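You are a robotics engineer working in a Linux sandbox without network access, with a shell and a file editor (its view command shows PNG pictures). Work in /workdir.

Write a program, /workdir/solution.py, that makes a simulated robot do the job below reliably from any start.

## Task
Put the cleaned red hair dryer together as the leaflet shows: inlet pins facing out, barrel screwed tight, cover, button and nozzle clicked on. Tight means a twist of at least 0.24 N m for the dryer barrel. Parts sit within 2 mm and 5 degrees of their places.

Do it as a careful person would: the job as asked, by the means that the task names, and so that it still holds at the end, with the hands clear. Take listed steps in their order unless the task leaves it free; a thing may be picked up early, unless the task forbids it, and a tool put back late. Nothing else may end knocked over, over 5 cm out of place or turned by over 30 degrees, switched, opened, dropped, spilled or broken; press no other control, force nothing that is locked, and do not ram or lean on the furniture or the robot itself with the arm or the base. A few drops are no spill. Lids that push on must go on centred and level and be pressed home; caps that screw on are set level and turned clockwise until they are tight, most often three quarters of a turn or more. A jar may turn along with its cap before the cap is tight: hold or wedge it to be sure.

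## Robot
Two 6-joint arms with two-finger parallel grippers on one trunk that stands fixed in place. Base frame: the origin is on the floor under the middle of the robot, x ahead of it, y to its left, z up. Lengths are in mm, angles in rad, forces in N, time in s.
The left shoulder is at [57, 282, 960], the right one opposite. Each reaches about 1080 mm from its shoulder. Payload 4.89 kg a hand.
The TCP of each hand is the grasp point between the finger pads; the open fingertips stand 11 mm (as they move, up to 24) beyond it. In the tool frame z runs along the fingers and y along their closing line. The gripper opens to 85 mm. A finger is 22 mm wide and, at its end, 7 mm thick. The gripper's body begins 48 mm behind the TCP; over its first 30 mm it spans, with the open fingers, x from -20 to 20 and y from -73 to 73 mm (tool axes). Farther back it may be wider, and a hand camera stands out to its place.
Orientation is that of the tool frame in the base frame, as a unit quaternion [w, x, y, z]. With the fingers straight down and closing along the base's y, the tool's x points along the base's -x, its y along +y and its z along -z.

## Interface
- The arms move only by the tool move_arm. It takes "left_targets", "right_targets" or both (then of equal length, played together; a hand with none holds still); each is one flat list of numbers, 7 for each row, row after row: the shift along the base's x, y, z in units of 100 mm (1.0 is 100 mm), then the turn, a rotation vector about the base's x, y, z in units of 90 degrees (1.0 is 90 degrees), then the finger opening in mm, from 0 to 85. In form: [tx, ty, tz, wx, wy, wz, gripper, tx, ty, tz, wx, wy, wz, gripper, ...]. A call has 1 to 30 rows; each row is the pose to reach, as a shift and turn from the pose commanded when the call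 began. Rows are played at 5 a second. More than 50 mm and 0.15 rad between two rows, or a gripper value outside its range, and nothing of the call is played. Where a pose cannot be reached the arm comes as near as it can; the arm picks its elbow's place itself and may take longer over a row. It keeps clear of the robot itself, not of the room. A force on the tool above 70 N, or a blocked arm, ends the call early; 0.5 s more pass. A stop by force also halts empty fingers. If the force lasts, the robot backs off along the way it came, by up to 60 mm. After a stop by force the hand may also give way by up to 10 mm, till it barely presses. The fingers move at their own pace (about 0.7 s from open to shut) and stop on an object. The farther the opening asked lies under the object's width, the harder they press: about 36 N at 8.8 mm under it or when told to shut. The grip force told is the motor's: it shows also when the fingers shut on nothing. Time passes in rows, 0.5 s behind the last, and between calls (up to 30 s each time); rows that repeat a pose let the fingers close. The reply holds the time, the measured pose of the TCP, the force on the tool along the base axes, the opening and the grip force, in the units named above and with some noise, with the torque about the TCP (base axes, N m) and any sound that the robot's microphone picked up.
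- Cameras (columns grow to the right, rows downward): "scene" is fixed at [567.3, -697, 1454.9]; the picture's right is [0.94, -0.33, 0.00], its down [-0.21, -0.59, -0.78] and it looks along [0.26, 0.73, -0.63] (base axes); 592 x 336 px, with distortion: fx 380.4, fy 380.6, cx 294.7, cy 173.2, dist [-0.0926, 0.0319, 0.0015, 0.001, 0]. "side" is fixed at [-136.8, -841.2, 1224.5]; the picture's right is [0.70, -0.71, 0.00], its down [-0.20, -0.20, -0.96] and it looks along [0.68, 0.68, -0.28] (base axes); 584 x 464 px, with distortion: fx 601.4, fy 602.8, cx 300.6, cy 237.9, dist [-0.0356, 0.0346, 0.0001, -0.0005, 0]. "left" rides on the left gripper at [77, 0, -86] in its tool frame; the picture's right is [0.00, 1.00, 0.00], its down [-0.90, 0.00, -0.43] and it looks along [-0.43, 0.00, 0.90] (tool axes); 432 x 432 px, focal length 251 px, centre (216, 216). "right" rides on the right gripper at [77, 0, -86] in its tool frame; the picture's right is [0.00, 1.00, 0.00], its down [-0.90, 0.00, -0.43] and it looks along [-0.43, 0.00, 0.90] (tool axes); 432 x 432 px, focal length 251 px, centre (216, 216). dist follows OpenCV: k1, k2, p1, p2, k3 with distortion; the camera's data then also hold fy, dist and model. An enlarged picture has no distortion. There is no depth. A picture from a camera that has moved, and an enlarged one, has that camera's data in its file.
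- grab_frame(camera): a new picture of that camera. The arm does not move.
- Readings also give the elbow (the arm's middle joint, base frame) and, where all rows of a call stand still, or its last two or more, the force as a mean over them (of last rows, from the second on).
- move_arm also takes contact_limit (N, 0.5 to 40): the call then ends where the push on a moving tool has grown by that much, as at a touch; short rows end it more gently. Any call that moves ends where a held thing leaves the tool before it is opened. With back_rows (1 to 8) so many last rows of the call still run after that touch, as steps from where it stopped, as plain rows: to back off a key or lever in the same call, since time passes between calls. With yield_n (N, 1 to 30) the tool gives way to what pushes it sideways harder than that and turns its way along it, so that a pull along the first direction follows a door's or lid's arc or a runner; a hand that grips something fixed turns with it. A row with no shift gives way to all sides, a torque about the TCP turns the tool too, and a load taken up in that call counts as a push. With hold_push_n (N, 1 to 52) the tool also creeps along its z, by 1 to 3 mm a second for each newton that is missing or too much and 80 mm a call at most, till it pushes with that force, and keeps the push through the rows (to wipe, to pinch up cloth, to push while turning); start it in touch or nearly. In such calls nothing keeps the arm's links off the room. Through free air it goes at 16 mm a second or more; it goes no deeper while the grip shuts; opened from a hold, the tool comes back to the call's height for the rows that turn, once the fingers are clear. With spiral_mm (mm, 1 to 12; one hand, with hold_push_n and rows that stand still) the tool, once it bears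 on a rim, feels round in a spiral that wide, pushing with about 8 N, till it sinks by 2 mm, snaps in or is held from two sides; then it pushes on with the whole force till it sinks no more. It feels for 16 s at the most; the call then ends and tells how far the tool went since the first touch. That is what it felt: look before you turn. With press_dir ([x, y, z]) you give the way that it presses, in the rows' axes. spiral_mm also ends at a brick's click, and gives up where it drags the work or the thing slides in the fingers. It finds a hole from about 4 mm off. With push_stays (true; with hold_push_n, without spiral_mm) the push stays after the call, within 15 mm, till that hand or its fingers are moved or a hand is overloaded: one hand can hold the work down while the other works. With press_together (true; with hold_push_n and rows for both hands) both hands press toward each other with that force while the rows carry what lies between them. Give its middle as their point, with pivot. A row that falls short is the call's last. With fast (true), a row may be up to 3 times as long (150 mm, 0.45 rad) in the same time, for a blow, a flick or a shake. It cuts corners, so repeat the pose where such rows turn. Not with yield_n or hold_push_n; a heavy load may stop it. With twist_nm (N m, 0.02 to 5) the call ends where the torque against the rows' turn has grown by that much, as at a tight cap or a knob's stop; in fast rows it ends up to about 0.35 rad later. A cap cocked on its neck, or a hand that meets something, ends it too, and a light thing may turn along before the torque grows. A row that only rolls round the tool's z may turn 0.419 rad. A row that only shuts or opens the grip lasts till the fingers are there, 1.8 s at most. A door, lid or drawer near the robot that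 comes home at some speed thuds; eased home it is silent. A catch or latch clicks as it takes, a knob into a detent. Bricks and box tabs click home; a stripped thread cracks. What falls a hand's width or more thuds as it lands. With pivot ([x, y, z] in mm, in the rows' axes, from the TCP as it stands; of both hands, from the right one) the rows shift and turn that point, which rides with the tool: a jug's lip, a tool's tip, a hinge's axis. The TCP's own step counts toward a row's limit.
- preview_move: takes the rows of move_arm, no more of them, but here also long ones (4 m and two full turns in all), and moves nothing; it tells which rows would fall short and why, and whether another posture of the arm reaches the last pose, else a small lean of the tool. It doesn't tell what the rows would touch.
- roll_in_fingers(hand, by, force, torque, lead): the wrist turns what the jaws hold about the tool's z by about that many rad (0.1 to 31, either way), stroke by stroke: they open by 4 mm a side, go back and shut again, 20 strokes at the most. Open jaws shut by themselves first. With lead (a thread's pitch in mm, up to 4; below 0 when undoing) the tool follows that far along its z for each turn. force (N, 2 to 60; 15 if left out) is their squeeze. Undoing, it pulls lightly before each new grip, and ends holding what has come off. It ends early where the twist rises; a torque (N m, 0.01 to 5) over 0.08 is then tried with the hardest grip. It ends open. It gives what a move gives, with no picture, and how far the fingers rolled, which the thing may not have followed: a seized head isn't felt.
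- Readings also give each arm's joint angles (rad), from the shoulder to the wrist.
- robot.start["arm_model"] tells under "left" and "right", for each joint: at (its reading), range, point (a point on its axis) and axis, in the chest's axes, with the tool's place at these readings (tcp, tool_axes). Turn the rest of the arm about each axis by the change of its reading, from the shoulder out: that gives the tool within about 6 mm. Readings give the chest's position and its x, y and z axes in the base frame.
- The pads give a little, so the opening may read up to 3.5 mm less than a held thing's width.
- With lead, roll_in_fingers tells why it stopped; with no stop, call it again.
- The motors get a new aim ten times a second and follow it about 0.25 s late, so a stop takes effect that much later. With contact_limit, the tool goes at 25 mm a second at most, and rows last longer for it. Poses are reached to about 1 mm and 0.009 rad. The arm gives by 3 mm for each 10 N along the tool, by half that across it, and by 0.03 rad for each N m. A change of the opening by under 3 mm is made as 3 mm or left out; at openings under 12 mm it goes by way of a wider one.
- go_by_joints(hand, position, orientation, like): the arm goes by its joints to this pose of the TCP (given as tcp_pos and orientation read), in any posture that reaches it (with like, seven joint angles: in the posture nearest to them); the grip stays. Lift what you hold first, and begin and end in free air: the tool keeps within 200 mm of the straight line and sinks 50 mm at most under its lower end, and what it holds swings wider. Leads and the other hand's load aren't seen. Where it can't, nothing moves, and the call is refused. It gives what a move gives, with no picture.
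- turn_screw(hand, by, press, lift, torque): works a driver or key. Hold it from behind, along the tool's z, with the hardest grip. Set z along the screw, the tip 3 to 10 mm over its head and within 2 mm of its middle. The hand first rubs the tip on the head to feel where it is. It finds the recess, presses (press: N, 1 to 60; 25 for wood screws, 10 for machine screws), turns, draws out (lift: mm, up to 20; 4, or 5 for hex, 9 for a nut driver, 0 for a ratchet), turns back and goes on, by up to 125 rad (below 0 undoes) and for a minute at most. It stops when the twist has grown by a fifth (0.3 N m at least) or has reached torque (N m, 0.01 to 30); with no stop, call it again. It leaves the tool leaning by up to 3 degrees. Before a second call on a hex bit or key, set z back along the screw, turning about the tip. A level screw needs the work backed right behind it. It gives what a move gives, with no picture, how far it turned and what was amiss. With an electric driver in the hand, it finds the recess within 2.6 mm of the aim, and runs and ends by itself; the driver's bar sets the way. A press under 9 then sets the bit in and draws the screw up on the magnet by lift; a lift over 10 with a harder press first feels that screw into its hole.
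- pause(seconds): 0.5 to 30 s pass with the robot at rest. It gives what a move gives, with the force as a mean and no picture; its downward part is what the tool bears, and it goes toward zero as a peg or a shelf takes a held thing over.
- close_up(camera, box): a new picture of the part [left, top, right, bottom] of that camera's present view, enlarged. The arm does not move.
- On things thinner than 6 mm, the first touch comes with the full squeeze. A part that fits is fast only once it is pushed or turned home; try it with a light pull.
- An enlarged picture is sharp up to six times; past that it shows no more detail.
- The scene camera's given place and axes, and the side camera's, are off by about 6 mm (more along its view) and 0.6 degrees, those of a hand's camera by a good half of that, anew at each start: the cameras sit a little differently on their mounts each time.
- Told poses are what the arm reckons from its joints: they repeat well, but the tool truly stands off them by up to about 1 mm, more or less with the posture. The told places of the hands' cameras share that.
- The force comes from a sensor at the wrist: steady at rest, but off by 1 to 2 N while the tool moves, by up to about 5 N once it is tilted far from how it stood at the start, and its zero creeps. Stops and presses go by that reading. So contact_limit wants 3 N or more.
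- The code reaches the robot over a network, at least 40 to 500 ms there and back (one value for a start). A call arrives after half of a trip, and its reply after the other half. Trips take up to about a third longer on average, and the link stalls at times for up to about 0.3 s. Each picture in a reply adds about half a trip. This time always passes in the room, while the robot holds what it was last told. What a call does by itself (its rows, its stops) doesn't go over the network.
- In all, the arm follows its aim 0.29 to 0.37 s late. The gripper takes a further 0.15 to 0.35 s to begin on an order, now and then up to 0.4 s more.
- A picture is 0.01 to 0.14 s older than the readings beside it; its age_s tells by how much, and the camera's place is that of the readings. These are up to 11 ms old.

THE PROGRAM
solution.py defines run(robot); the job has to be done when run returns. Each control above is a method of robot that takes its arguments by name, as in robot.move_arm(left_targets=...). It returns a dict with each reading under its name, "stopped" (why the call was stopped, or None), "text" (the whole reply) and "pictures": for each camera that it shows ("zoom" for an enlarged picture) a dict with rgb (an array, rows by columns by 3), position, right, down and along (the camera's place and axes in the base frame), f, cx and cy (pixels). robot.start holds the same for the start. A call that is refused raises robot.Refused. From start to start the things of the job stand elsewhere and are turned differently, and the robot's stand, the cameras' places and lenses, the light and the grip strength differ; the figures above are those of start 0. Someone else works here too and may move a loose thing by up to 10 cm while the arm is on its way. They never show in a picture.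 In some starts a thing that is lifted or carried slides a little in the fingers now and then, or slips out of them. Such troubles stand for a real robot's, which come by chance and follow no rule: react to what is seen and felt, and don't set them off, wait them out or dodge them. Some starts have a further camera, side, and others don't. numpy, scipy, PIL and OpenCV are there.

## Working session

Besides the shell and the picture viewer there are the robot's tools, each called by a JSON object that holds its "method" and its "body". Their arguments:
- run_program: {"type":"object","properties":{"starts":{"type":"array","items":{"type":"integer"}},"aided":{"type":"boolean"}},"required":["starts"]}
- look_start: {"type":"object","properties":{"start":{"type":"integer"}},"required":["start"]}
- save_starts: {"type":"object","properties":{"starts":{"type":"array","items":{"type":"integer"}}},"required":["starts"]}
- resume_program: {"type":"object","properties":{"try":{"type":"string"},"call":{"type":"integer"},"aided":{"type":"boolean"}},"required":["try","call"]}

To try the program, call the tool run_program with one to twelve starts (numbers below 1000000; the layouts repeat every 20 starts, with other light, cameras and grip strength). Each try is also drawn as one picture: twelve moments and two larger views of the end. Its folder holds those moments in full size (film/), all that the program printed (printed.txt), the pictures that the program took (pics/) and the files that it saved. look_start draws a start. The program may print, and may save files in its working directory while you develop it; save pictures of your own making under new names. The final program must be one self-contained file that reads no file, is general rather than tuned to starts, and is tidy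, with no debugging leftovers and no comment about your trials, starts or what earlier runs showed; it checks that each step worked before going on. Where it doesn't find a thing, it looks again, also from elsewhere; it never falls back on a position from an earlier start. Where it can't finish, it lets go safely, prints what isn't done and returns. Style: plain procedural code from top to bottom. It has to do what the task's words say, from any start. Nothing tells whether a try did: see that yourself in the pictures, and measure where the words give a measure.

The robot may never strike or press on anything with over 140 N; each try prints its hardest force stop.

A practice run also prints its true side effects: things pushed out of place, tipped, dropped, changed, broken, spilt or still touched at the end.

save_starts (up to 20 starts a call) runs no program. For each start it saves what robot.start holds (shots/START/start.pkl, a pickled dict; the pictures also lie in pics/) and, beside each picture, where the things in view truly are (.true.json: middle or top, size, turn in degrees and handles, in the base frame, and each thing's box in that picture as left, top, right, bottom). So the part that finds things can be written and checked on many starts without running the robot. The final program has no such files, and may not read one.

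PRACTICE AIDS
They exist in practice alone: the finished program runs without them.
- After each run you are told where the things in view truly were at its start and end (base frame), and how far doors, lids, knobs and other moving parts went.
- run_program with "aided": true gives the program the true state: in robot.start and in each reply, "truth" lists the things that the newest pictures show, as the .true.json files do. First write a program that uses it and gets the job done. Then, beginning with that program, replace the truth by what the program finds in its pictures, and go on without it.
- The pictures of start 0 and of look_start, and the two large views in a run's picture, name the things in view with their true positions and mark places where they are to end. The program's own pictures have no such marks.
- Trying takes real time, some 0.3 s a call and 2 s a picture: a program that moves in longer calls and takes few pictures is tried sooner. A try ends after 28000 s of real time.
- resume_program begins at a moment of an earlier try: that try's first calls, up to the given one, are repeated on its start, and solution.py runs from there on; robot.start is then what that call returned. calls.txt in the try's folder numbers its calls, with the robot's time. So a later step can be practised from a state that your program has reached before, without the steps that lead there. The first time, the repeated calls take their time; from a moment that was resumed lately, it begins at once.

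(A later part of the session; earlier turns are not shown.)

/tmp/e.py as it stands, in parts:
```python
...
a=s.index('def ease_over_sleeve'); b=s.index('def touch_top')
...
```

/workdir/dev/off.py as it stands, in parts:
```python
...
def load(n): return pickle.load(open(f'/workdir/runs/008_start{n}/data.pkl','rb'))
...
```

```bash
cd /workdir && cat src/55_search.py
```

```text
# ---------------------------------------------------------------- searching pictures for things

# log(red / green) and log(blue / green) less the table's, each with its spread; and lightness against the surroundings
COLOURS = dict(red=(0.71, 0.25, -0.14, 0.2, -3, 3), green=(-0.52, 0.18, -0.26, 0.17, -3, 3),
               blue=(-0.4, 0.22, 0.46, 0.24, -3, 3), yellow=(0.17, 0.15, -0.85, 0.35, -3, 3),
               black=(0, 0.13, 0.06, 0.21, -3, -0.6), grey=(0.01, 0.11, 0.03, 0.17, -0.9, -0.1),
               tan=(0.09, 0.09, -0.11, 0.11, -1.1, -0.1), white=(-0.02, 0.08, 0.1, 0.1, 0, 3),
               paper=(-0.03, 0.15, 0.1, 0.15, -0.3, 3))
DIRECTIONS, MARGIN, TILE, TILE_STEP = 8, 100, 48, 3


def layer_pixels(view, points):
    """Where the points lie in a view's layers, which have half its size and a margin."""
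    return pixels(view, points) / 2 + MARGIN


def colour_layers(view, pixel):
    """For each colour, how well each pixel goes with it; pixel is the size of one on the table."""
    (hues, light), scale = hues_and_lightness(view["rgb"]), min(1.0, pixel / 2.5)
    grey = cv2.resize(view["rgb"].mean(2).astype(np.uint8), None, fx=scale, fy=scale, interpolation=cv2.INTER_AREA)
    light = light - np.log(cv2.resize(cv2.medianBlur(grey, 71), light.shape[::-1]).astype(np.float32) + 8)
    u, _, v = np.float32(hues - view["tint"]).transpose(2, 0, 1)
    return {name: np.exp(-0.5 * (((u - u0) / du) ** 2 + ((v - v0) / dv) ** 2) ** 2
                         - 0.5 * ((light - np.clip(light, dark, bright)) / 0.2) ** 2)
            for name, (u0, du, v0, dv, dark, bright) in COLOURS.items()}


def cloth_mask(yellow, pixel):
    """The pixels of yellow patches too large to be a part."""
    mask = cv2.morphologyEx((yellow > 0.3).astype(np.uint8), cv2.MORPH_CLOSE, disc(9 / pixel))
    _, labels, stats, _ = cv2.connectedComponentsWithStats(cv2.morphologyEx(mask, cv2.MORPH_OPEN, disc(6 / pixel)))
    return ((labels > 0) & (stats[labels, cv2.CC_STAT_AREA] > (60 / pixel) ** 2)).astype(np.uint8)


def unexplained(view, known):
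    """The pixels that show neither the gripper, nor the cloth, nor any of the known (model, pose) pairs."""
    mask = 1 - view["cloth"]
    for model, pose in list(view["screens"]) + list(known):
        corners = apply(pose, model["faces"])
        corners = corners[apply(inv(view["eye"]), corners)[..., 2].min(1) > 15]
        for triangle in (pixels(view, corners) / 2).astype(np.int32):
            cv2.fillConvexPoly(mask, triangle, 0)
    return cv2.erode(mask, np.ones((3, 3), np.uint8))


def evidence(view, known):
    """Layers that tell for each pixel: is an edge of each direction near, has it each colour, is it unexplained."""
    if "layers" not in view:
        pixel = (view["eye"][2, 3] - ROOM["table"]) / max(0.5, -view["eye"][2, 2]) / view["f"]
        near = disc(CELL * max(1, 2.2 / pixel))
        edges = []
        for a in np.arange(DIRECTIONS) * np.pi / DIRECTIONS:
            slopes = (cv2.addWeighted(view["gx"], np.cos(b), view["gy"], np.sin(b), 0, dtype=cv2.CV_32F)
                      for b in (a, a + np.pi / 2))
            along, across = (np.sqrt(np.einsum("ijk,ijk->ij", slope, slope)) for slope in slopes)
            clean = np.maximum(0, across - 1.5 * along - 1.5 * view["grain"])
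            edges.append(cv2.GaussianBlur(cv2.dilate(clean / (clean + 300), near), (0, 0), 1.0)[::2, ::2].copy())
        colours = colour_layers(view, pixel)
        view["cloth"] = cloth_mask(colours["yellow"], 2 * pixel)
        view["layers"] = (255 * np.array(edges + list(colours.values()) + [np.ones_like(edges[0])])).astype(np.uint8)
    view["unexplained"] = unexplained(view, known)
    return np.pad(view["layers"] * view["unexplained"], ((0, 0), (MARGIN, MARGIN), (MARGIN, MARGIN)))


@lru_cache(None)
def aspect(name, direction):
    """An even choice of what shows of a model from a direction: edge points, their tangents, skin points, colours."""
    model, eye = MODELS[name], unit(direction) * 2000
    edge = outline(model, np.eye(4), eye)
    length = np.cumsum(model["length"][edge] * np.linalg.norm(np.cross(model["tangents"][edge], unit(eye)), axis=1))
    edge = edge[np.searchsorted(length, (np.arange(64) + 0.5) / 64 * length[-1])]
    facing = np.maximum(0, model["skin_normals"] @ unit(eye))
    skin = np.random.default_rng(0).choice(len(facing), 200, p=facing / facing.sum())
    skin = np.resize(skin[~hidden(model, eye, model["skin"][skin] + 0.3 * model["skin_normals"][skin])], 20)
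    colours = [list(COLOURS).index(colour) for colour in model["skin_colours"][skin]]
    return np.concatenate([model["points"][edge], model["skin"][skin]]), model["tangents"][edge], colours


def tile_scores(name, poses, offsets, views, layers):
    """How well the model goes with the pictures in each of the poses, shifted by each of the offsets."""
    sums = np.zeros((4, len(poses), len(offsets)), np.float32)
    middle = apply(poses[0], MODELS[name]["corners"].mean(0))
    for view, stack in zip(views, layers):
        if not in_picture(view, pixels(view, middle), -25):
            continue
        toward = np.round(3.5 * unit(view["eye"][:3, 3] - middle) @ poses[:, :3, :3]).astype(int)
        points, tangents, colours = (np.array(a) for a in zip(*[aspect(name, tuple(d)) for d in toward]))
        turned = poses[:, :3, :3].transpose(0, 2, 1)
        points = points @ turned + poses[:, None, :3, 3]
        uv = layer_pixels(view, points)
        run = layer_pixels(view, points[:, :64] + tangents @ turned) - uv[:, :64]
        direction = np.round(np.arctan2(run[..., 1], run[..., 0]) * DIRECTIONS / np.pi).astype(int) % DIRECTIONS
        plane, row = stack[0].size, stack.shape[2]
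        at = np.clip(uv, 0, row - 1).astype(int) @ (1, row)
        steps = np.round(layer_pixels(view, middle + offsets) - layer_pixels(view, middle)).astype(int) @ (1, row)
        lookups = (at[:, :64] + plane * direction, at[:, :64:4] + plane * (len(stack) - 1),
                   at[:, 64:] + plane * (DIRECTIONS + colours), at[:, 64::2] + plane * (len(stack) - 1))
        for total, index in zip(sums, lookups):
            for k in range(0, len(poses), 100):
                values = stack.take(index[k:k + 100, :, None] + steps, mode="clip")
                total[k:k + 100] += values.sum(1, np.uint16) / (255 * index.shape[1])
    return sums[0] / (sums[1] + 0.5) * np.minimum(1, sums[2] / (sums[3] + 0.1))


def centred(model, pose):
    """The pose shifted till the model stands over the origin, with its foot at zero."""
    corners = apply(pose, model["corners"])
    low, high = corners.min(0), corners.max(0)
    return shift(*-(low + high)[:2] / 2, -low[2]) @ pose


@lru_cache(None)
def resting_turns(name):
    """The model in all its ways of resting and at close headings, centred over the origin with its foot at zero."""
    model, poses = MODELS[name], []
    for rest in PARTS[name]["rests"] if name in PARTS else [np.eye(4)]:
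        pose = centred(model, rest)
        span = PARTS[name]["repeat"] if name in PARTS and abs(rest[2, 2]) > 0.99 else 360
        radius = max(20, np.linalg.norm(apply(pose, model["corners"])[:, :2], axis=1).max())
        count = int(np.radians(span) * radius / 7) + 1
        poses += [turn(Z, k * span / count) @ pose for k in range(count)]
    return np.array(poses)


def tile_poses(name, spot):
    """The poses that a thing may have near a spot: on the table, on the board, or leaning on the board's edge."""
    turns, on_table = resting_turns(name), shift(spot[0], spot[1], ROOM["table"])
    if name == "housing":
        return shift(z=BOARD_THICKNESS) @ on_table @ turns
    if name == "leaflet":
        return on_table @ turns[turns[:, :3, 0] @ WHERE["board"][:3, 1] > 0.9]
    beyond = board_distance(spot)
    heights = [0] * int(beyond.max() > -TILE / 2) + [BOARD_THICKNESS] * int(beyond.max() < TILE / 2)
    poses = [shift(z=height) @ on_table @ turns for height in heights]
    for k in (0, 1):
        if -TILE * 0.7 < beyond[k] < TILE * 1.2 and beyond[1 - k] < TILE:
            outward = WHERE["board"][:3, k] * np.sign(apply(inv(WHERE["board"]), spot)[k] - BOARD_MIDDLE[k])
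            upright = turns[turns[:, 2, 2] > 0.99]
            poses += [shift(z=7) @ on_table @ turn(np.cross(Z, outward), lean) @ upright for lean in (12, 23)]
    return np.concatenate(poses)


@lru_cache(None)
def any_turns(name):
    """The part in its ways of resting and in many other orientations, centred over the origin with its foot at zero."""
    poses = np.tile(np.eye(4), (400 + 10 * int(PARTS[name]["repeat"]), 1, 1))
    poses[:, :3, :3] = Rotation.random(len(poses), 0).as_matrix()
    return np.array([*resting_turns(name), *[centred(MODELS[name], pose) for pose in poses]])


def perched_poses(name, spot, offsets, heights):
    """Level by level, poses in which a part lies on or leans against the things near a spot, each with its offsets."""
    poses, skin = shift(spot[0], spot[1], ROOM["table"]) @ any_turns(name), MODELS[name]["skin"]
    points = skin[::len(skin) // 60] @ poses[:, :3, :3].transpose(0, 2, 1) + poses[:, None, :3, 3]
    lifts = np.stack([np.sort(heights[cells(points + offset)] - points[..., 2], axis=1)[:, -2] for offset in offsets], 1)
    levels = np.round(np.maximum(lifts, 0) / 6)
    for level in np.unique(levels):
        rows = np.any(levels == level, axis=1)
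        yield shift(z=6 * level) @ poses[rows], levels[rows] == level


def likely_spots(name, views, layers, heights):
    """The middles of those tiles of the table where the pictures show edges and the thing's main colour."""
    model, every = MODELS[name], slice(None, None, int(TILE / CELL))
    colour = max(COLOURS, key=lambda c: np.sum(model["skin_colours"] == c))
    spots = (grid_points() + (heights[..., None] + 20) * Z)[every, every].reshape(-1, 3)
    found, seen = np.zeros((2, len(spots)))
    for view, stack in zip(views, layers):
        uv = pixels(view, spots)
        size = TILE * view["f"] / np.linalg.norm(spots - view["eye"][:3, 3], axis=1) / 2
        edges = stack[:DIRECTIONS].max(0) > 110
        sums = cv2.integral((edges & (stack[DIRECTIONS + list(COLOURS).index(colour)] > 110)).astype(np.uint8))
        (u0, v0), (u1, v1) = (np.clip(layer_pixels(view, spots).T + sign * 0.75 * size, 0, len(edges)).astype(int)
                              for sign in (-1, 1))
        found += in_picture(view, uv, -20) * (sums[v1, u1] - sums[v0, u1] - sums[v1, u0] + sums[v0, u0]) / size ** 2
        seen += in_picture(view, uv, 10)
    return spots[found > 0.02 * np.maximum(seen, 1)]


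def colour_match(name, pose, views, others):
    """The share of the model's visible skin that has its colour in the pictures, and is not taken by other things."""
    matches, in_front = [0.0], name in PARTS and over_housing(middle_of(name, pose))
    for view in views:
        toward = np.round(3.5 * unit(apply(inv(pose), view["eye"][:3, 3]))).astype(int)
        points, _, colours = aspect(name, tuple(toward))
        points = apply(pose, points[64:])
        shows = ~screened(view, points, others)
        u, v = pixels(view, points[shows]).astype(int).T // 2
        layer = DIRECTIONS + np.array(colours)[shows]
        matches += list(view["layers"][layer, v, u] * (1 if in_front else 0.3 + 0.7 * view["unexplained"][v, u]))
    return np.mean(matches) / 255


def in_place(without=()):
    """The (model, pose) pairs of the things whose places are known."""
    return [(MODELS[name], pose) for name, pose in WHERE.items() if name not in without]


def screens_of(name, pose):
    """Those other things that are near enough to hide some of the named one."""
    middle = middle_of(name, pose)
    return [(model, at) for model, at in in_place([name])
            if np.linalg.norm((apply(at, model["corners"]) - middle)[:, :2], axis=1).min() < 110]


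def plausibility(name, pose, others, doubt):
    """From 0 to 1: does the part stand free of the others, and does it rest on the ground or on them, within doubt mm?"""
    points, above = skin_of(name, pose)[::10], middle_of(name, pose) + 2000 * Z
    covered = [hidden(other, apply(inv(at), above), apply(inv(at), points)).mean() for other, at in others]
    gap = off_ground(MODELS[name], pose)
    if gap > 0 and others:
        near = cKDTree(np.concatenate([apply(at, other["skin"][::3]) for other, at in others]))
        gap = min(gap, near.query(points)[0].min())
    return (1 - max(covered, default=0)) / (1 + (gap / doubt) ** 4)


def rated(name, pose, views, width=0.9):
    """A score from 0 to 1 for a pose: do edges and colours go with the pictures, and could the thing lie like that?"""
    others = screens_of(name, pose)
    score = agreement(MODELS[name], pose, views, others, width) * colour_match(name, pose, views, others) ** 0.5
    if name in PARTS:
        score *= plausibility(name, pose, others, 2 + 6.5 * width)
    return score * (1 if pose[2, 2] > 0.8 else 0.9 if pose[2, 2] > -0.7 else 0.7) ** (width / 0.9) ** 2


def rough_matches(name, views, around, reach, avoid, perched):
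    """For each tile and each way up, the poses that go best with the pictures, as (score, way up, pose)."""
    layers = [evidence(view, in_place([name, *ASSEMBLED * perched])) for view in views]
    steps = np.arange(TILE_STEP - TILE, TILE, 2 * TILE_STEP) / 2
    offsets = np.array([(x, y, 0) for x in steps for y in steps])
    table = np.full(GRID_SIZE, ROOM["table"])
    heights = height_map([name]) if "board" in WHERE else table
    taken = np.abs((ROOM["fixed"] if perched else heights) - table) > 45
    for up in np.arange(0, PARTS[name]["snug"] + 1, 8.5) if perched else ():  # in its seat, it is partly hidden
        seats = shift(z=up) @ np.array(seat_poses(name))
        yield 1.0, 9, seats[tile_scores(name, seats, np.zeros((1, 3)), views, layers).argmax()]
    tops = np.minimum(cv2.dilate(heights, disc(TILE / 2)), table + 150)
    for spot in likely_spots(name, views, layers, tops if perched else table):
        free = ~taken[cells(spot + offsets)]
        for place in avoid:
            free &= np.linalg.norm((spot + offsets - place)[:, :2], axis=1) > 15
        if not free.any() or (around is not None and np.linalg.norm((spot - around)[:2]) > reach):
            continue
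        for poses, allowed in perched_poses(name, spot, offsets, heights) if perched else [(tile_poses(name, spot), 1)]:
            scores = tile_scores(name, poses, offsets, views, layers) * free * allowed
            ways = np.round(poses[:, 2, :3] / 1.5) @ (1, 3, 9)
            for way in np.unique(ways):
                for k in np.argsort(-scores.max(1) * (ways == way))[:2]:
                    yield scores[k].max(), way, shift(*offsets[scores[k].argmax()]) @ poses[k]


def search(name, views, around=None, reach=60.0, avoid=(), tries=10, perched=False):
    """The likely poses of a thing in the pictures as (score, pose), the best first.

    It is sought within reach of a point and off the places to avoid; perched, also on top of other things and aslant.
    """
    model, found, tried = MODELS[name], [(0.0, None)], []
    hits = rough_matches(name, views, around, reach, avoid, perched)
    for score, way, pose in sorted(hits, key=lambda hit: -hit[0] * (1.15 if hit[1] == 9 else 1)):
        middle = apply(pose, model["corners"].mean(0))
        if len(tried) == tries or score < 0.8 * found[0][0]:
            break
        if sum(w == way and np.linalg.norm(middle - m) < 20 for w, m in tried) < (3 if way == 9 else 2):
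            tried.append((way, middle))
            near = [view for view in views if in_picture(view, pixels(view, middle), -10)]
            stiff = (0.02,) * 6 if perched else (0.02, 0.02, 8, 3, 3, 0.02)
            pose = fit(model, pose, near, screens_of(name, pose), (2.5, 1.6, 1.1, 0.8), stiff)
            found = sorted(found + [(rated(name, pose, near), pose)], key=lambda option: -option[0])
    return found


def cloth_heights(views):
    """The heights of what the pictures show as a large yellow heap, for each cell of the table."""
    points = grid_points()[::3, ::3]
    heights = np.zeros(points.shape[:2], np.float32)
    for height in range(0, 150, 10):
        shown, seen = np.zeros((2, *heights.shape))
        for view in views:
            uv = pixels(view, points + (ROOM["table"] + height) * Z)
            shown += sample(view["cloth"], uv / 2) * in_picture(view, uv)
            seen += in_picture(view, uv)
        heights[(shown > 0) & (shown == seen)] = ROOM["table"] + height + 10
    from_rim = cv2.distanceTransform((heights > 0).astype(np.uint8), cv2.DIST_L2, 3) * 3 * CELL
    np.minimum(heights, ROOM["table"] + 15 + 1.7 * from_rim, out=heights)  # a heap has sloping sides
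    return cv2.dilate(cv2.resize(heights, GRID_SIZE[::-1], interpolation=cv2.INTER_NEAREST), disc(6))


def map_room(views):
    """Measures the board and the leaflet, and notes the heights of all that must be left alone."""
    WHERE.pop("sheet", None)
    board, housing = MODELS["board"], in_place(["board"])
    WHERE["board"] = placed(levelled(fit(board, WHERE["housing"], views, housing, (3, 3, 2, 1.2, 0.7), FLAT)),
                            WHERE["housing"][:3, 3])
    for view in views:  # from so far off, each picture is a little out of line with the others
        view["eye"] = WHERE["board"] @ inv(fit(board, WHERE["board"], [view], housing, (3, 2, 1), FLAT)) @ view["eye"]
    points = grid_points()
    ROOM["fixed"] = ground(points).astype(np.float32)
    behind_board = apply(WHERE["board"], (*BOARD_MIDDLE + (0, BOARD_HALF[1] + 100), 0))
    score, sheet = search("leaflet", views, behind_board, 200)[0]
    if score < 0.2:
        raise Trouble("the leaflet is not seen")
    WHERE["sheet"] = sheet
    along, across, _ = (apply(inv(WHERE["board"]), points) - (*BOARD_MIDDLE, 0)).transpose(2, 0, 1)
    ROOM["fixed"] = np.maximum(ROOM["fixed"], cloth_heights(views))
    ROOM["fixed"][along < -BOARD_HALF[0] - TO_WALL] = 2000
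    ROOM["fixed"][across < -BOARD_HALF[1] - TO_TABLE_EDGE] -= 50
```

```bash
cd /workdir && ls shots | head -50 && ls shots/200/pics && python3 -c "
import json,glob
d=json.load(open(glob.glob('shots/200/pics/*scene.true.json')[0]))
print(json.dumps(d)[:2500])
" && ls runs/038_start320 | head -20 && ls runs/038_start320/pics | head -20
```

```text
0
1
10
11
12
13
14
15
151
16
17
18
19
2
200
201
202
203
204
205
206
207
208
209
210
211
212
213
214
215
216
217
218
219
3
4
5
6
7
8
9
000_left.json
000_left.png
000_left.true.json
000_right.json
000_right.png
000_right.true.json
000_scene.json
000_scene.png
000_scene.true.json
000_side.json
000_side.png
000_side.true.json
{"time_s": 0.0, "things": [{"name": "lint filter", "centre": [691.0, 144.0, 747.0], "size": [61.0, 61.0, 15.0], "yaw": 92.0, "tilt": 0, "foot_top_z": [740.0, 755.0], "box": [220, 179, 241, 195]}, {"name": "hair guard", "centre": [809.0, 409.0, 757.0], "size": [61.0, 61.0, 11.0], "yaw": 178.0, "tilt": 0, "foot_top_z": [752.0, 763.0], "box": [227, 122, 245, 132]}, {"name": "fan wheel", "centre": [981.0, 462.0, 757.0], "size": [57.0, 57.0, 20.0], "yaw": -42.0, "tilt": 15, "foot_top_z": [737.0, 777.0], "box": [267, 103, 282, 113]}, {"name": "dryer motor", "centre": [905.0, 330.0, 770.0], "size": [67.0, 67.0, 37.0], "yaw": -90.0, "tilt": 0, "foot_top_z": [752.0, 789.0], "box": [261, 120, 281, 137]}, {"name": "heater coil", "centre": [883.0, 234.0, 785.0], "size": [38.0, 38.0, 66.0], "yaw": -38.0, "tilt": 0, "foot_top_z": [752.0, 818.0], "box": [271, 129, 283, 153]}, {"name": "heat sleeve", "centre": [918.0, 162.0, 787.0], "size": [44.0, 44.0, 70.0], "yaw": -173.0, "tilt": 0, "foot_top_z": [752.0, 822.0], "box": [290, 135, 305, 163]}, {"name": "front grille", "centre": [905.0, -12.0, 762.0], "size": [49.0, 49.0, 20.0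], "yaw": -90.0, "tilt": 0, "foot_top_z": [752.0, 772.0], "box": [313, 187, 331, 200]}, {"name": "heat switch", "centre": [709.0, -111.0, 758.0], "size": [24.0, 28.0, 37.0], "yaw": 39.0, "tilt": 0, "foot_top_z": [740.0, 777.0], "box": [265, 237, 281, 254]}, {"name": "fan switch", "centre": [854.0, -57.0, 770.0], "size": [24.0, 28.0, 37.0], "yaw": 0.0, "tilt": 0, "foot_top_z": [752.0, 789.0], "box": [308, 200, 321, 216]}, {"name": "cord inlet", "centre": [850.0, -152.0, 765.0], "size": [26.0, 28.0, 26.0], "yaw": 100.0, "tilt": 0, "foot_top_z": [752.0, 778.0], "box": [324, 225, 340, 242]}, {"name": "dryer barrel", "centre": [913.0, 80.0, 803.0], "size": [74.0, 74.0, 102.0], "yaw": -90.0, "tilt": 0, "foot_top_z": [752.0, 854.0], "box": [296, 141, 322, 183]}, {"name": "dryer nozzle", "centre": [913.0, -103.0, 785.0], "size": [66.0, 56.0, 66.0], "yaw": -90.0, "tilt": 0, "foot_top_z": [752.0, 818.0], "box": [332, 188, 354, 223]}, {"name": "handle cover", "centre": [862.0, -263.0, 755.0], "size": [124.0, 36.0, 19.0], "yaw": 26.0, "tilt": 21, "foot_top_z": [740.0, 771.0], "box": [340, 245, 380, 293]}, {"name": "cool button", "centre": [697.0, -253.0, 746.0], "size": [14.0, 14.0, 12.0], "yaw": 98.0, "tilt": 0, "foot_top_z": [740.0, 752.0], "box": [292, 292, 298, 300]}, {"name": "dryer housing", "centre": [790.0, 111.0, 781.0], "size": [201.0, 74.0, 58.0], "ya
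calls.txt
ck107.pkl.gz
ck131.pkl.gz
ck155.pkl.gz
ck180.pkl.gz
ck209.pkl.gz
ck233.pkl.gz
ck252.pkl.gz
ck276.pkl.gz
ck300.pkl.gz
ck323.pkl.gz
ck350.pkl.gz
ck367.pkl.gz
ck400.pkl.gz
ck419.pkl.gz
ck442.pkl.gz
ck461.pkl.gz
ck52.pkl.gz
ck79.pkl.gz
film
000_left.json
000_left.png
000_right.json
000_right.png
000_scene.json
000_scene.png
000_side.json
000_side.png
005_zoom.json
005_zoom.png
006_zoom.json
006_zoom.png
007_zoom.json
007_zoom.png
011_zoom.json
011_zoom.png
012_zoom.json
012_zoom.png
013_zoom.json
013_zoom.png
```

```bash
cd /workdir && ls runs | tail -60 | tr '\n' ' '; df -h /workdir | tail -1; python3 - <<'E'
import glob,cv2,numpy as np,os
# side camera pictures of all layouts: crop the leaflet
import json
tiles=[]
for s in range(20):
    for base in (f'shots/{s}',f'shots/{200+s}'):
        f=f'{base}/pics/000_side.png'
        if os.path.exists(f):
            d=json.load(open(f.replace('.png','.true.json')))
            t=[x for x in d['things'] if 'leaf' in x['name']]
            if t:
                l,tp,r,b=t[0]['box']; im=cv2.imread(f)[max(0,tp):b,max(0,l):r]
                im=cv2.resize(im,(300,300),interpolation=cv2.INTER_CUBIC); cv2.putText(im,str(s),(5,20),0,0.7,(0,0,255),2); tiles.append(im); break
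print(len(tiles))
while len(tiles)%5: tiles.append(np.zeros_like(tiles[0]))
cv2.imwrite('pics/m.png',np.vstack([np.hstack(tiles[i:i+5]) for i in range(0,len(tiles),5)]))
E
```

```text
025_start254 025_start256 025_start257 025_start258 026_start256 027_start260 027_start264 027_start267 027_start269 027_start272 027_start276 027_start277 027_start279 028_start280 028_start283 028_start285 028_start289 028_start292 028_start299 029_start289 030_start280 030_start283 030_start289 030_start292 031_start304 031_start305 031_start306 031_start307 031_start311 031_start314 031_start315 031_start319 032_start315 033_start300 033_start301 033_start302 033_start303 033_start308 033_start309 033_start310 033_start312 034_start303 035_start313 035_start316 035_start317 035_start318 035_start324 035_start325 035_start326 035_start327 036_start317 037_start317 038_start320 038_start321 038_start322 038_start323 038_start328 038_start329 038_start330 038_start337 /dev/vda        252G  8.0G   74G  10% /
0Traceback (most recent call last):
  File "<stdin>", line 16, in <module>
    return _nx.concatenate(arrs, 0, dtype=dtype, casting=casting)
           ~~~~~~~~~~~~~~~^^^^^^^^^^^^^^^^^^^^^^^^^^^^^^^^^^^^^^^
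ValueError: need at least one array to concatenate
```

```bash
cd /workdir && python3 - <<'E'
import json,glob
names=set()
for f in glob.glob('shots/*/pics/*.true.json'):
    for x in json.load(open(f))['things']: names.add(x['name'])
print(names)
d=json.load(open('shots/200/pics/000_scene.true.json')); print([k for k in d]); print(d['things'][14:])
E
ls runs/038_start320/pics | sed -n 20,90p | tr '\n' ' '
```

```text
{'dryer motor', 'cord inlet', 'hair guard', 'dryer housing', 'cool button', 'heater coil', 'fan switch', 'handle cover', 'lint filter', 'heat switch', 'dryer barrel', 'fan wheel', 'dryer nozzle', 'front grille', 'dryer board', 'heat sleeve', 'yellow t-shirt'}
['time_s', 'things']
[{'name': 'dryer housing', 'centre': [790.0, 111.0, 781.0], 'size': [201.0, 74.0, 58.0], 'yaw': -90.0, 'tilt': 0, 'foot_top_z': [752.0, 810.0], 'box': [244, 146, 288, 203]}, {'name': 'dryer board', 'centre': [845.0, 125.0, 759.0], 'size': [700.0, 230.0, 38.0], 'yaw': -90.0, 'tilt': 0, 'foot_top_z': [740.0, 778.0], 'box': [209, 108, 385, 280]}]
013_zoom.png 017_zoom.json 017_zoom.png 018_zoom.json 018_zoom.png 019_zoom.json 019_zoom.png 020_zoom.json 020_zoom.png 022_zoom.json 022_zoom.png 025_zoom.json 025_zoom.png 027_zoom.json 027_zoom.png 028_zoom.json 028_zoom.png 029_zoom.json 029_zoom.png 030_zoom.json 030_zoom.png 033_zoom.json 033_zoom.png 034_zoom.json 034_zoom.png 035_zoom.json 035_zoom.png 036_zoom.json 036_zoom.png 039_zoom.json 039_zoom.png 040_zoom.json 040_zoom.png 041_zoom.json 041_zoom.png 042_zoom.json 042_zoom.png 046_zoom.json 046_zoom.png 047_zoom.json 047_zoom.png 048_zoom.json 048_zoom.png 049_zoom.json 049_zoom.png 051_zoom.json 051_zoom.png 052_zoom.json 052_zoom.png 053_zoom.json 053_zoom.png 054_zoom.json 054_zoom.png 057_zoom.json 057_zoom.png 058_zoom.json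 058_zoom.png 059_zoom.json 059_zoom.png 060_zoom.json 060_zoom.png 063_zoom.json 063_zoom.png 066_zoom.json 066_zoom.png 070_zoom.json 070_zoom.png 079_zoom.json 079_zoom.png 080_zoom.json 080_zoom.png 
```

```bash
cd /workdir && python3 - <<'E'
import glob,cv2,numpy as np,os
tiles=[]
for s in range(20):
    for base in (f'shots/{s}',f'shots/{200+s}'):
        f=f'{base}/pics/000_side.png'
        if os.path.exists(f):
            im=cv2.imread(f)[120:330,220:500]
            im=cv2.resize(im,(420,315),interpolation=cv2.INTER_CUBIC); cv2.putText(im,str(s),(5,20),0,0.7,(0,0,255),2); tiles.append(im); break
print(len(tiles))
while len(tiles)%4: tiles.append(np.zeros_like(tiles[0]))
cv2.imwrite('pics/m.png',np.vstack([np.hstack(tiles[i:i+4]) for i in range(0,len(tiles),4)]))
E
```

```text
20
```

View /workdir/pics/m.png

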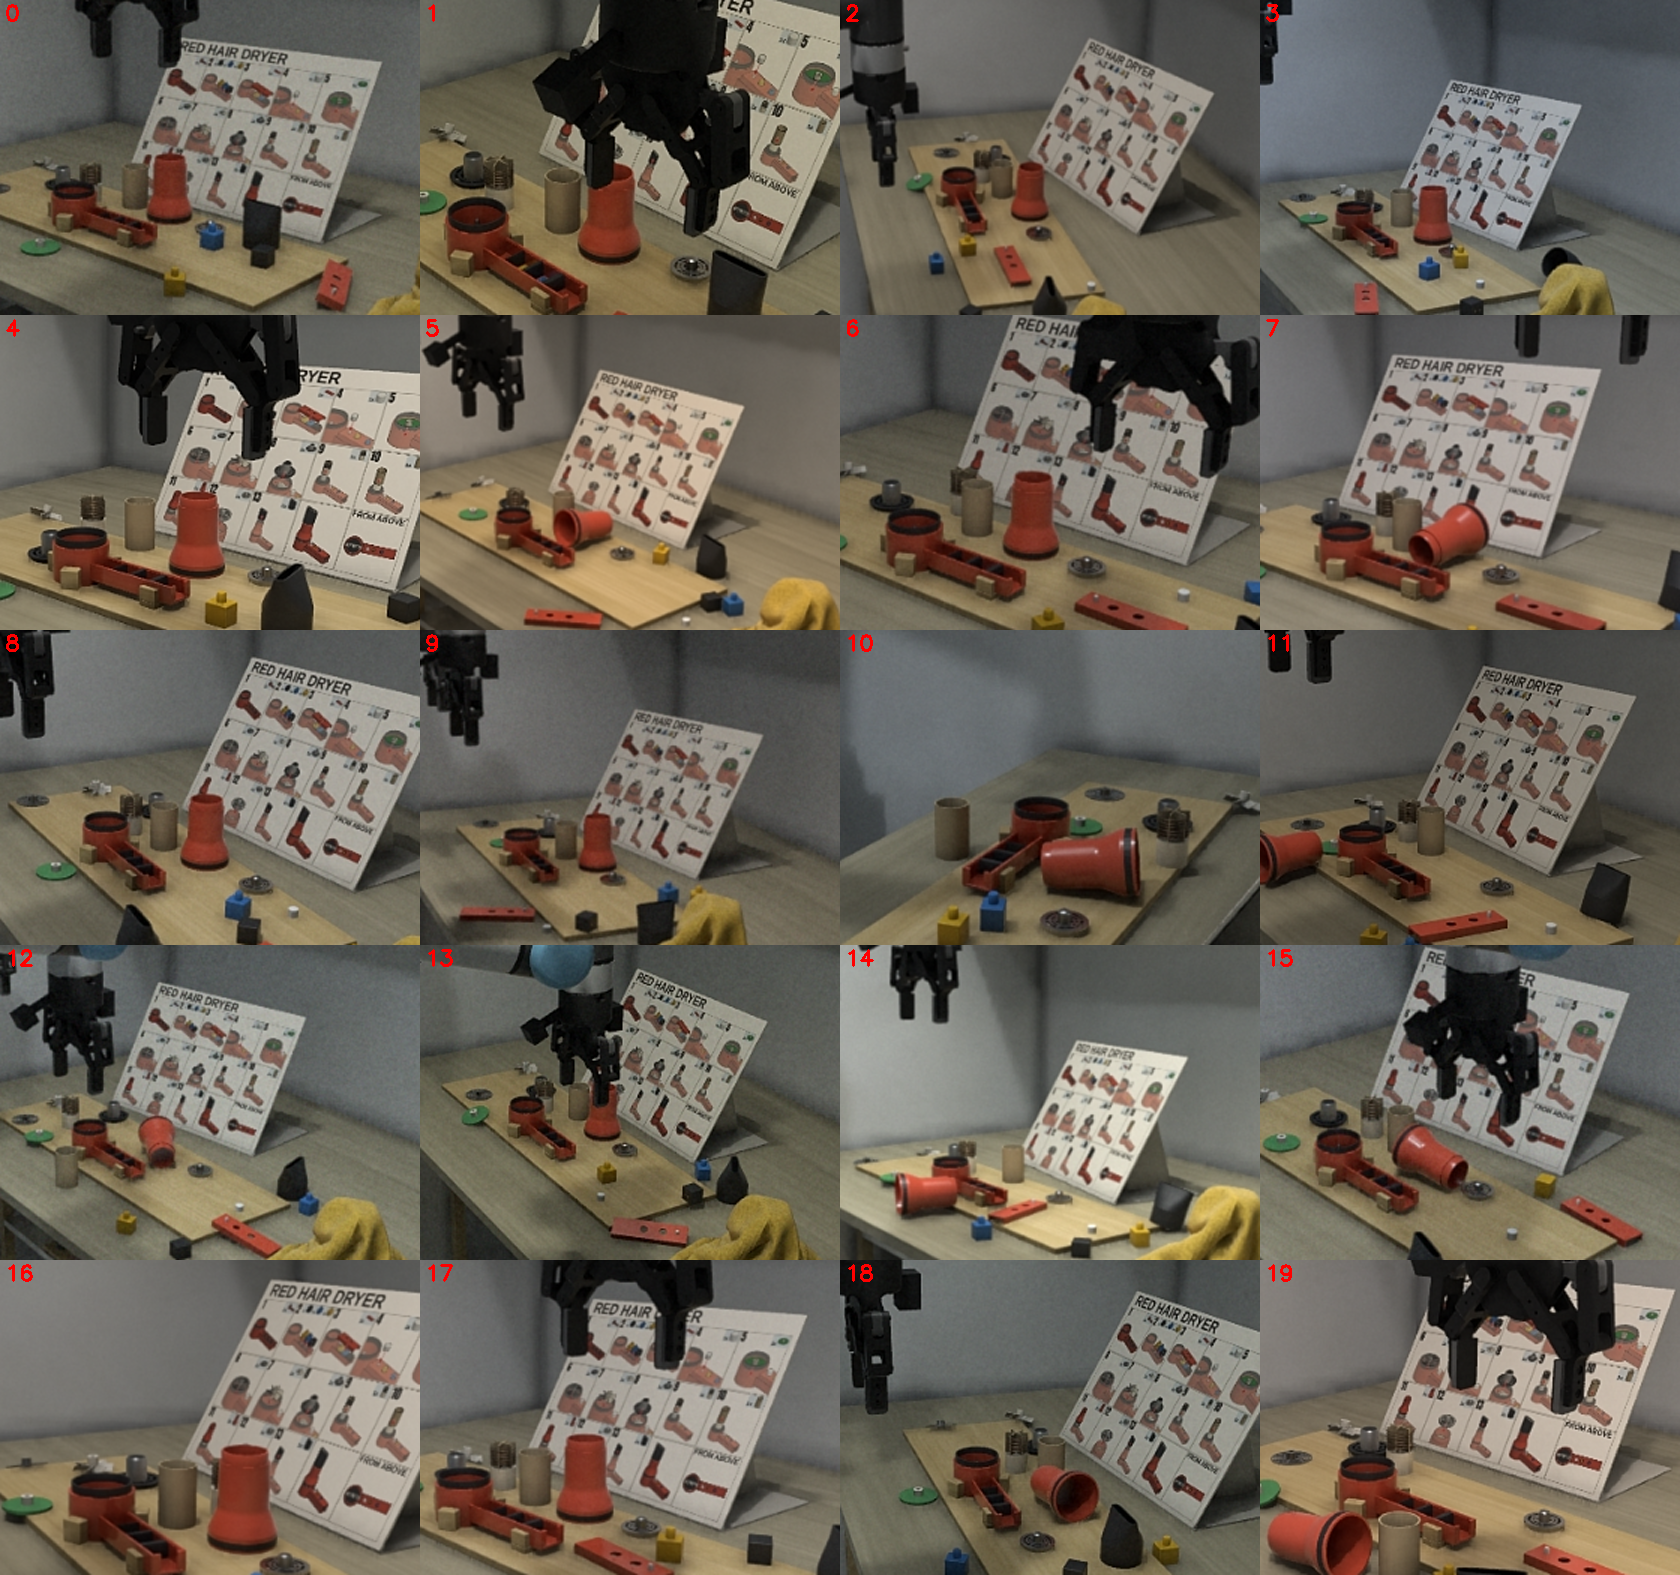

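```bash
cd /workdir && cat src/*.py > /tmp/final.py && awk 'length>120{print FILENAME": "FNR": "length": "$0}' src/*.py; python3 - <<'E'
import ast,re,collections
src=open('/tmp/final.py').read()
t=ast.parse(src)
defs=[]
for n in t.body:
    if isinstance(n,(ast.FunctionDef,ast.ClassDef)): defs.append(n.name)
    elif isinstance(n,ast.Assign):
        for x in ast.walk(n):
            if isinstance(x,ast.Name) and isinstance(x.ctx,ast.Store): defs.append(x.id)
loads=collections.Counter(x.id for x in ast.walk(t) if isinstance(x,ast.Name) and isinstance(x.ctx,ast.Load))
print('unused',[d for d in defs if not loads[d]])
print('dups',[d for d,c in collections.Counter(defs).items() if c>1])
for f in ast.walk(t):
    if isinstance(f,ast.FunctionDef):
        st={x.id for x in ast.walk(f) if isinstance(x,ast.Name) and isinstance(x.ctx,ast.Store)}|{a.arg for a in f.args.args}
        ld={x.id for x in ast.walk(f) if isinstance(x,ast.Name) and isinstance(x.ctx,ast.Load)}
        u=st-ld-{'_'}
        if u: print(f.name,u)
        sh=st&set(defs)
        if sh: print('  shadows',f.name,sh)
E
```

```text
src/20_parts.py: 30: 125:     return shape(*[moved(turn(Y, LEAFLET_LEAN), solid) for solid in [block("paper", (0, 1), (-210, 210), (0, 95)), *frames]],
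src/40_arm.py: 101: 121:     return shape(*[block("black", *zip(low - 0.8, high + 0.8)) for low, high in gripper_boxes(opening)[:-4]], spacing=20)
src/55_search.py: 157: 121:     lifts = np.stack([np.sort(heights[cells(points + offset)] - points[..., 2], axis=1)[:, -2] for offset in offsets], 1)
src/55_search.py: 209: 122:     """From 0 to 1: does the part stand free of the others, and does it rest on the ground or on them, within doubt mm?"""
src/60_motion.py: 38: 121:     rows = [[*(pose[:3, 3] - start[:3, 3]) / 100, *rotvec_between(start, pose) / (np.pi / 2), opening] for pose in poses]
src/60_motion.py: 132: 121:     """A tool pose whose camera sees the points well, from another side than the rays seen_from, and its ray; or None."""
src/70_plan.py: 33: 126:                           for yaw in range(0, 360 if is_round else 1, 10) for flip in (0, 180)[:2 - (is_round and not swing)]]
src/70_plan.py: 124: 121:             best = dict(cost=cost, name=name, hand=hand, grasp=grasp, approach=grasp["pose"], opening=opening, rest=None)
src/70_plan.py: 155: 122:         poses = [settled(MODELS[name], shift(*spot) @ turn(Z, yaw) @ shift(*-middle) @ rest) for yaw in range(0, 360, 20)]
src/70_plan.py: 160: 129:             if clearance(hand, tool, width, maps, (name, held)) and min(clearance(hand, t, width + 14, maps) for t in away) >= 7:
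src/75_look.py: 5: 122: SEARCH_ORDER = ("dryer barrel", "handle cover", "lint filter", "fan switch", "heat switch", "dryer nozzle", "dryer motor",
src/75_look.py: 101: 123:         level = fit(model, about(middle_of(name, pose), align(pose[:3, 2], Z)) @ pose, views, others, (1, 0.6, 0.4), LEVEL)
src/75_look.py: 118: 129:         if unit(ray) @ normal > 0.4 and in_sight(view["eye"][:3, 3], points, heights) > 0.9 and not screened(view, points).any():
src/75_look.py: 119: 128:             grey = np.log(cv2.GaussianBlur(view["rgb"].mean(2, np.float32), (0, 0), 0.25 * view["f"] / np.linalg.norm(ray)) + 8)
src/75_look.py: 138: 122:     """Measures a loose part from two sides or more. Gives the pictures, and whether it is known which way round it is."""
src/80_handle.py: 71: 123:         found = fit(model, start, [view], widths=(3, 2) * (k > 0) + (1.1, 0.6, 0.4, 0.3), stiff=(0.3, 0.3, 0.3, 3, 1.5, 1))
src/80_handle.py: 221: 121:         reply = act("roll_in_fingers", hand=hand, by=8 * sense, force=30, torque=TIGHT + (sense < 0), lead=PITCH * sense)
unused []
dups ['name', 'hand']
  shadows shift {'x'}
  shadows turn {'axis'}
  shadows angle {'a'}
  shadows align {'axis', 'a'}
  shadows circle {'x', 'a'}
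  shadows loft {'a'}
  shadows lathe {'x'}
  shadows tube {'x'}
  shadows block {'x'}
  shadows shape {'step'}
  shadows board_shape {'outline', 'a'}
  shadows cover_shape {'x'}
  shadows coil_shape {'a'}
  shadows pinch {'axis'}
  shadows turns_about {'axis'}
  shadows switch {'x'}
  shadows edge_matches {'line', 'step'}
  shadows side {'hand'}
  shadows shoulder {'hand'}
  shadows other_hand {'hand'}
  shadows parked {'hand'}
  shadows near_parked {'hand'}
  shadows posture {'hand'}
  shadows gripper_cloud {'a'}
  shadows open_pads_shape {'x'}
  shadows loose_parts {'name'}
  shadows skin_of {'name'}
  shadows middle_of {'name'}
  shadows over_housing {'x'}
  shadows height_map {'name'}
  shadows over_loose_parts {'name'}
  shadows clearance {'hand'}
  shadows sweep {'hand', 'step'}
  shadows raised {'hand'}
  shadows find_way {'hand'}
  shadows colour_layers {'name'}
  shadows evidence {'a'}
  shadows aspect {'name'}
  shadows tile_scores {'run', 'name', 'a'}
  shadows resting_turns {'name'}
  shadows tile_poses {'name'}
  shadows any_turns {'name'}
  shadows perched_poses {'name'}
  shadows likely_spots {'name'}
  shadows colour_match {'name'}
  shadows in_place {'name'}
  shadows screens_of {'name'}
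  shadows plausibility {'doubt', 'name'}
  shadows rated {'name'}
  shadows rough_matches {'name', 'x'}
  shadows search {'name'}
  shadows reading {'hand'}
  shadows tool_pose {'hand'}
  shadows play {'hand'}
  shadows follow {'hand'}
  shadows line {'step'}
  shadows set_fingers {'hand'}
  shadows travel {'hand'}
  shadows photograph {'hand'}
  shadows calibrate {'hand'}
  shadows picture_of {'hand'}
  shadows viewpoint {'hand'}
  shadows overview {'hand'}
  shadows room_for_hand {'name'}
  shadows grasps {'name', 'p'}
  shadows strain {'hand'}
  shadows best_opening {'hand'}
  shadows seat_poses {'name'}
  shadows nearest_seat {'name'}
  shadows rise_over_seat {'name'}
  shadows guided_height {'name'}
  shadows in_seat {'name'}
  shadows choose_seat {'name', 'hand'}
  shadows plan_fitting {'name', 'hand'}
  shadows free_spots {'hand'}
  shadows choose_spot {'name', 'hand'}
  shadows rests_from {'name'}
  shadows plan_standing {'name', 'hand'}
  shadows drag_ways {'name', 'hand'}
  shadows plan_dragging {'name', 'hand', 'step'}
  shadows plan_next {'name'}
  shadows close_view {'name', 'hand'}
  shadows move_assembly {'name'}
  shadows find_housing {'hand'}
  shadows survey {'hand'}
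  shadows find_parts {'name'}
  shadows forget {'name'}
  shadows best_pose {'name'}
  shadows sign_normal {'name'}
  shadows sign_strength {'name'}
  shadows right_way_round {'name'}
  shadows inspect {'name'}
  shadows gripping {'hand'}
  shadows check_grip {'hand'}
  shadows feel_way {'hand', 'step'}
  shadows move_straight {'hand', 'step'}
  shadows withdraw {'hand'}
  shadows take {'name', 'hand'}
  shadows measure_held {'name', 'hand'}
  shadows measure_base {'name', 'hand', 'step'}
  shadows let_go {'name', 'hand'}
  shadows stand_down {'name', 'hand'}
  shadows press {'hand'}
  shadows drag {'name', 'hand'}
  shadows height_over {'hand'}
  shadows lower_barrel {'hand'}
  shadows lower_in {'name', 'hand'}
  shadows touch_top {'name', 'hand'}
  shadows turn_barrel {'name', 'hand'}
  shadows make_fast {'name', 'hand'}
  shadows pins_face_out {'name'}
  shadows finish {'name', 'hand'}
  shadows reach_over {'name', 'hand'}
  shadows hover_pose {'hand'}
  shadows fit_in {'name', 'hand'}
  shadows empty_hand {'name', 'hand'}
  shadows get_bearings {'name', 'hand'}
  shadows look_round {'name'}
  shadows neighbours_of {'name'}
  shadows advance {'name'}
  shadows left_over {'name'}
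  shadows assemble {'name', 'hand'}
  shadows run {'hand'}
  shadows ring {'x'}
  shadows section {'x'}
  shadows slab {'x'}
```

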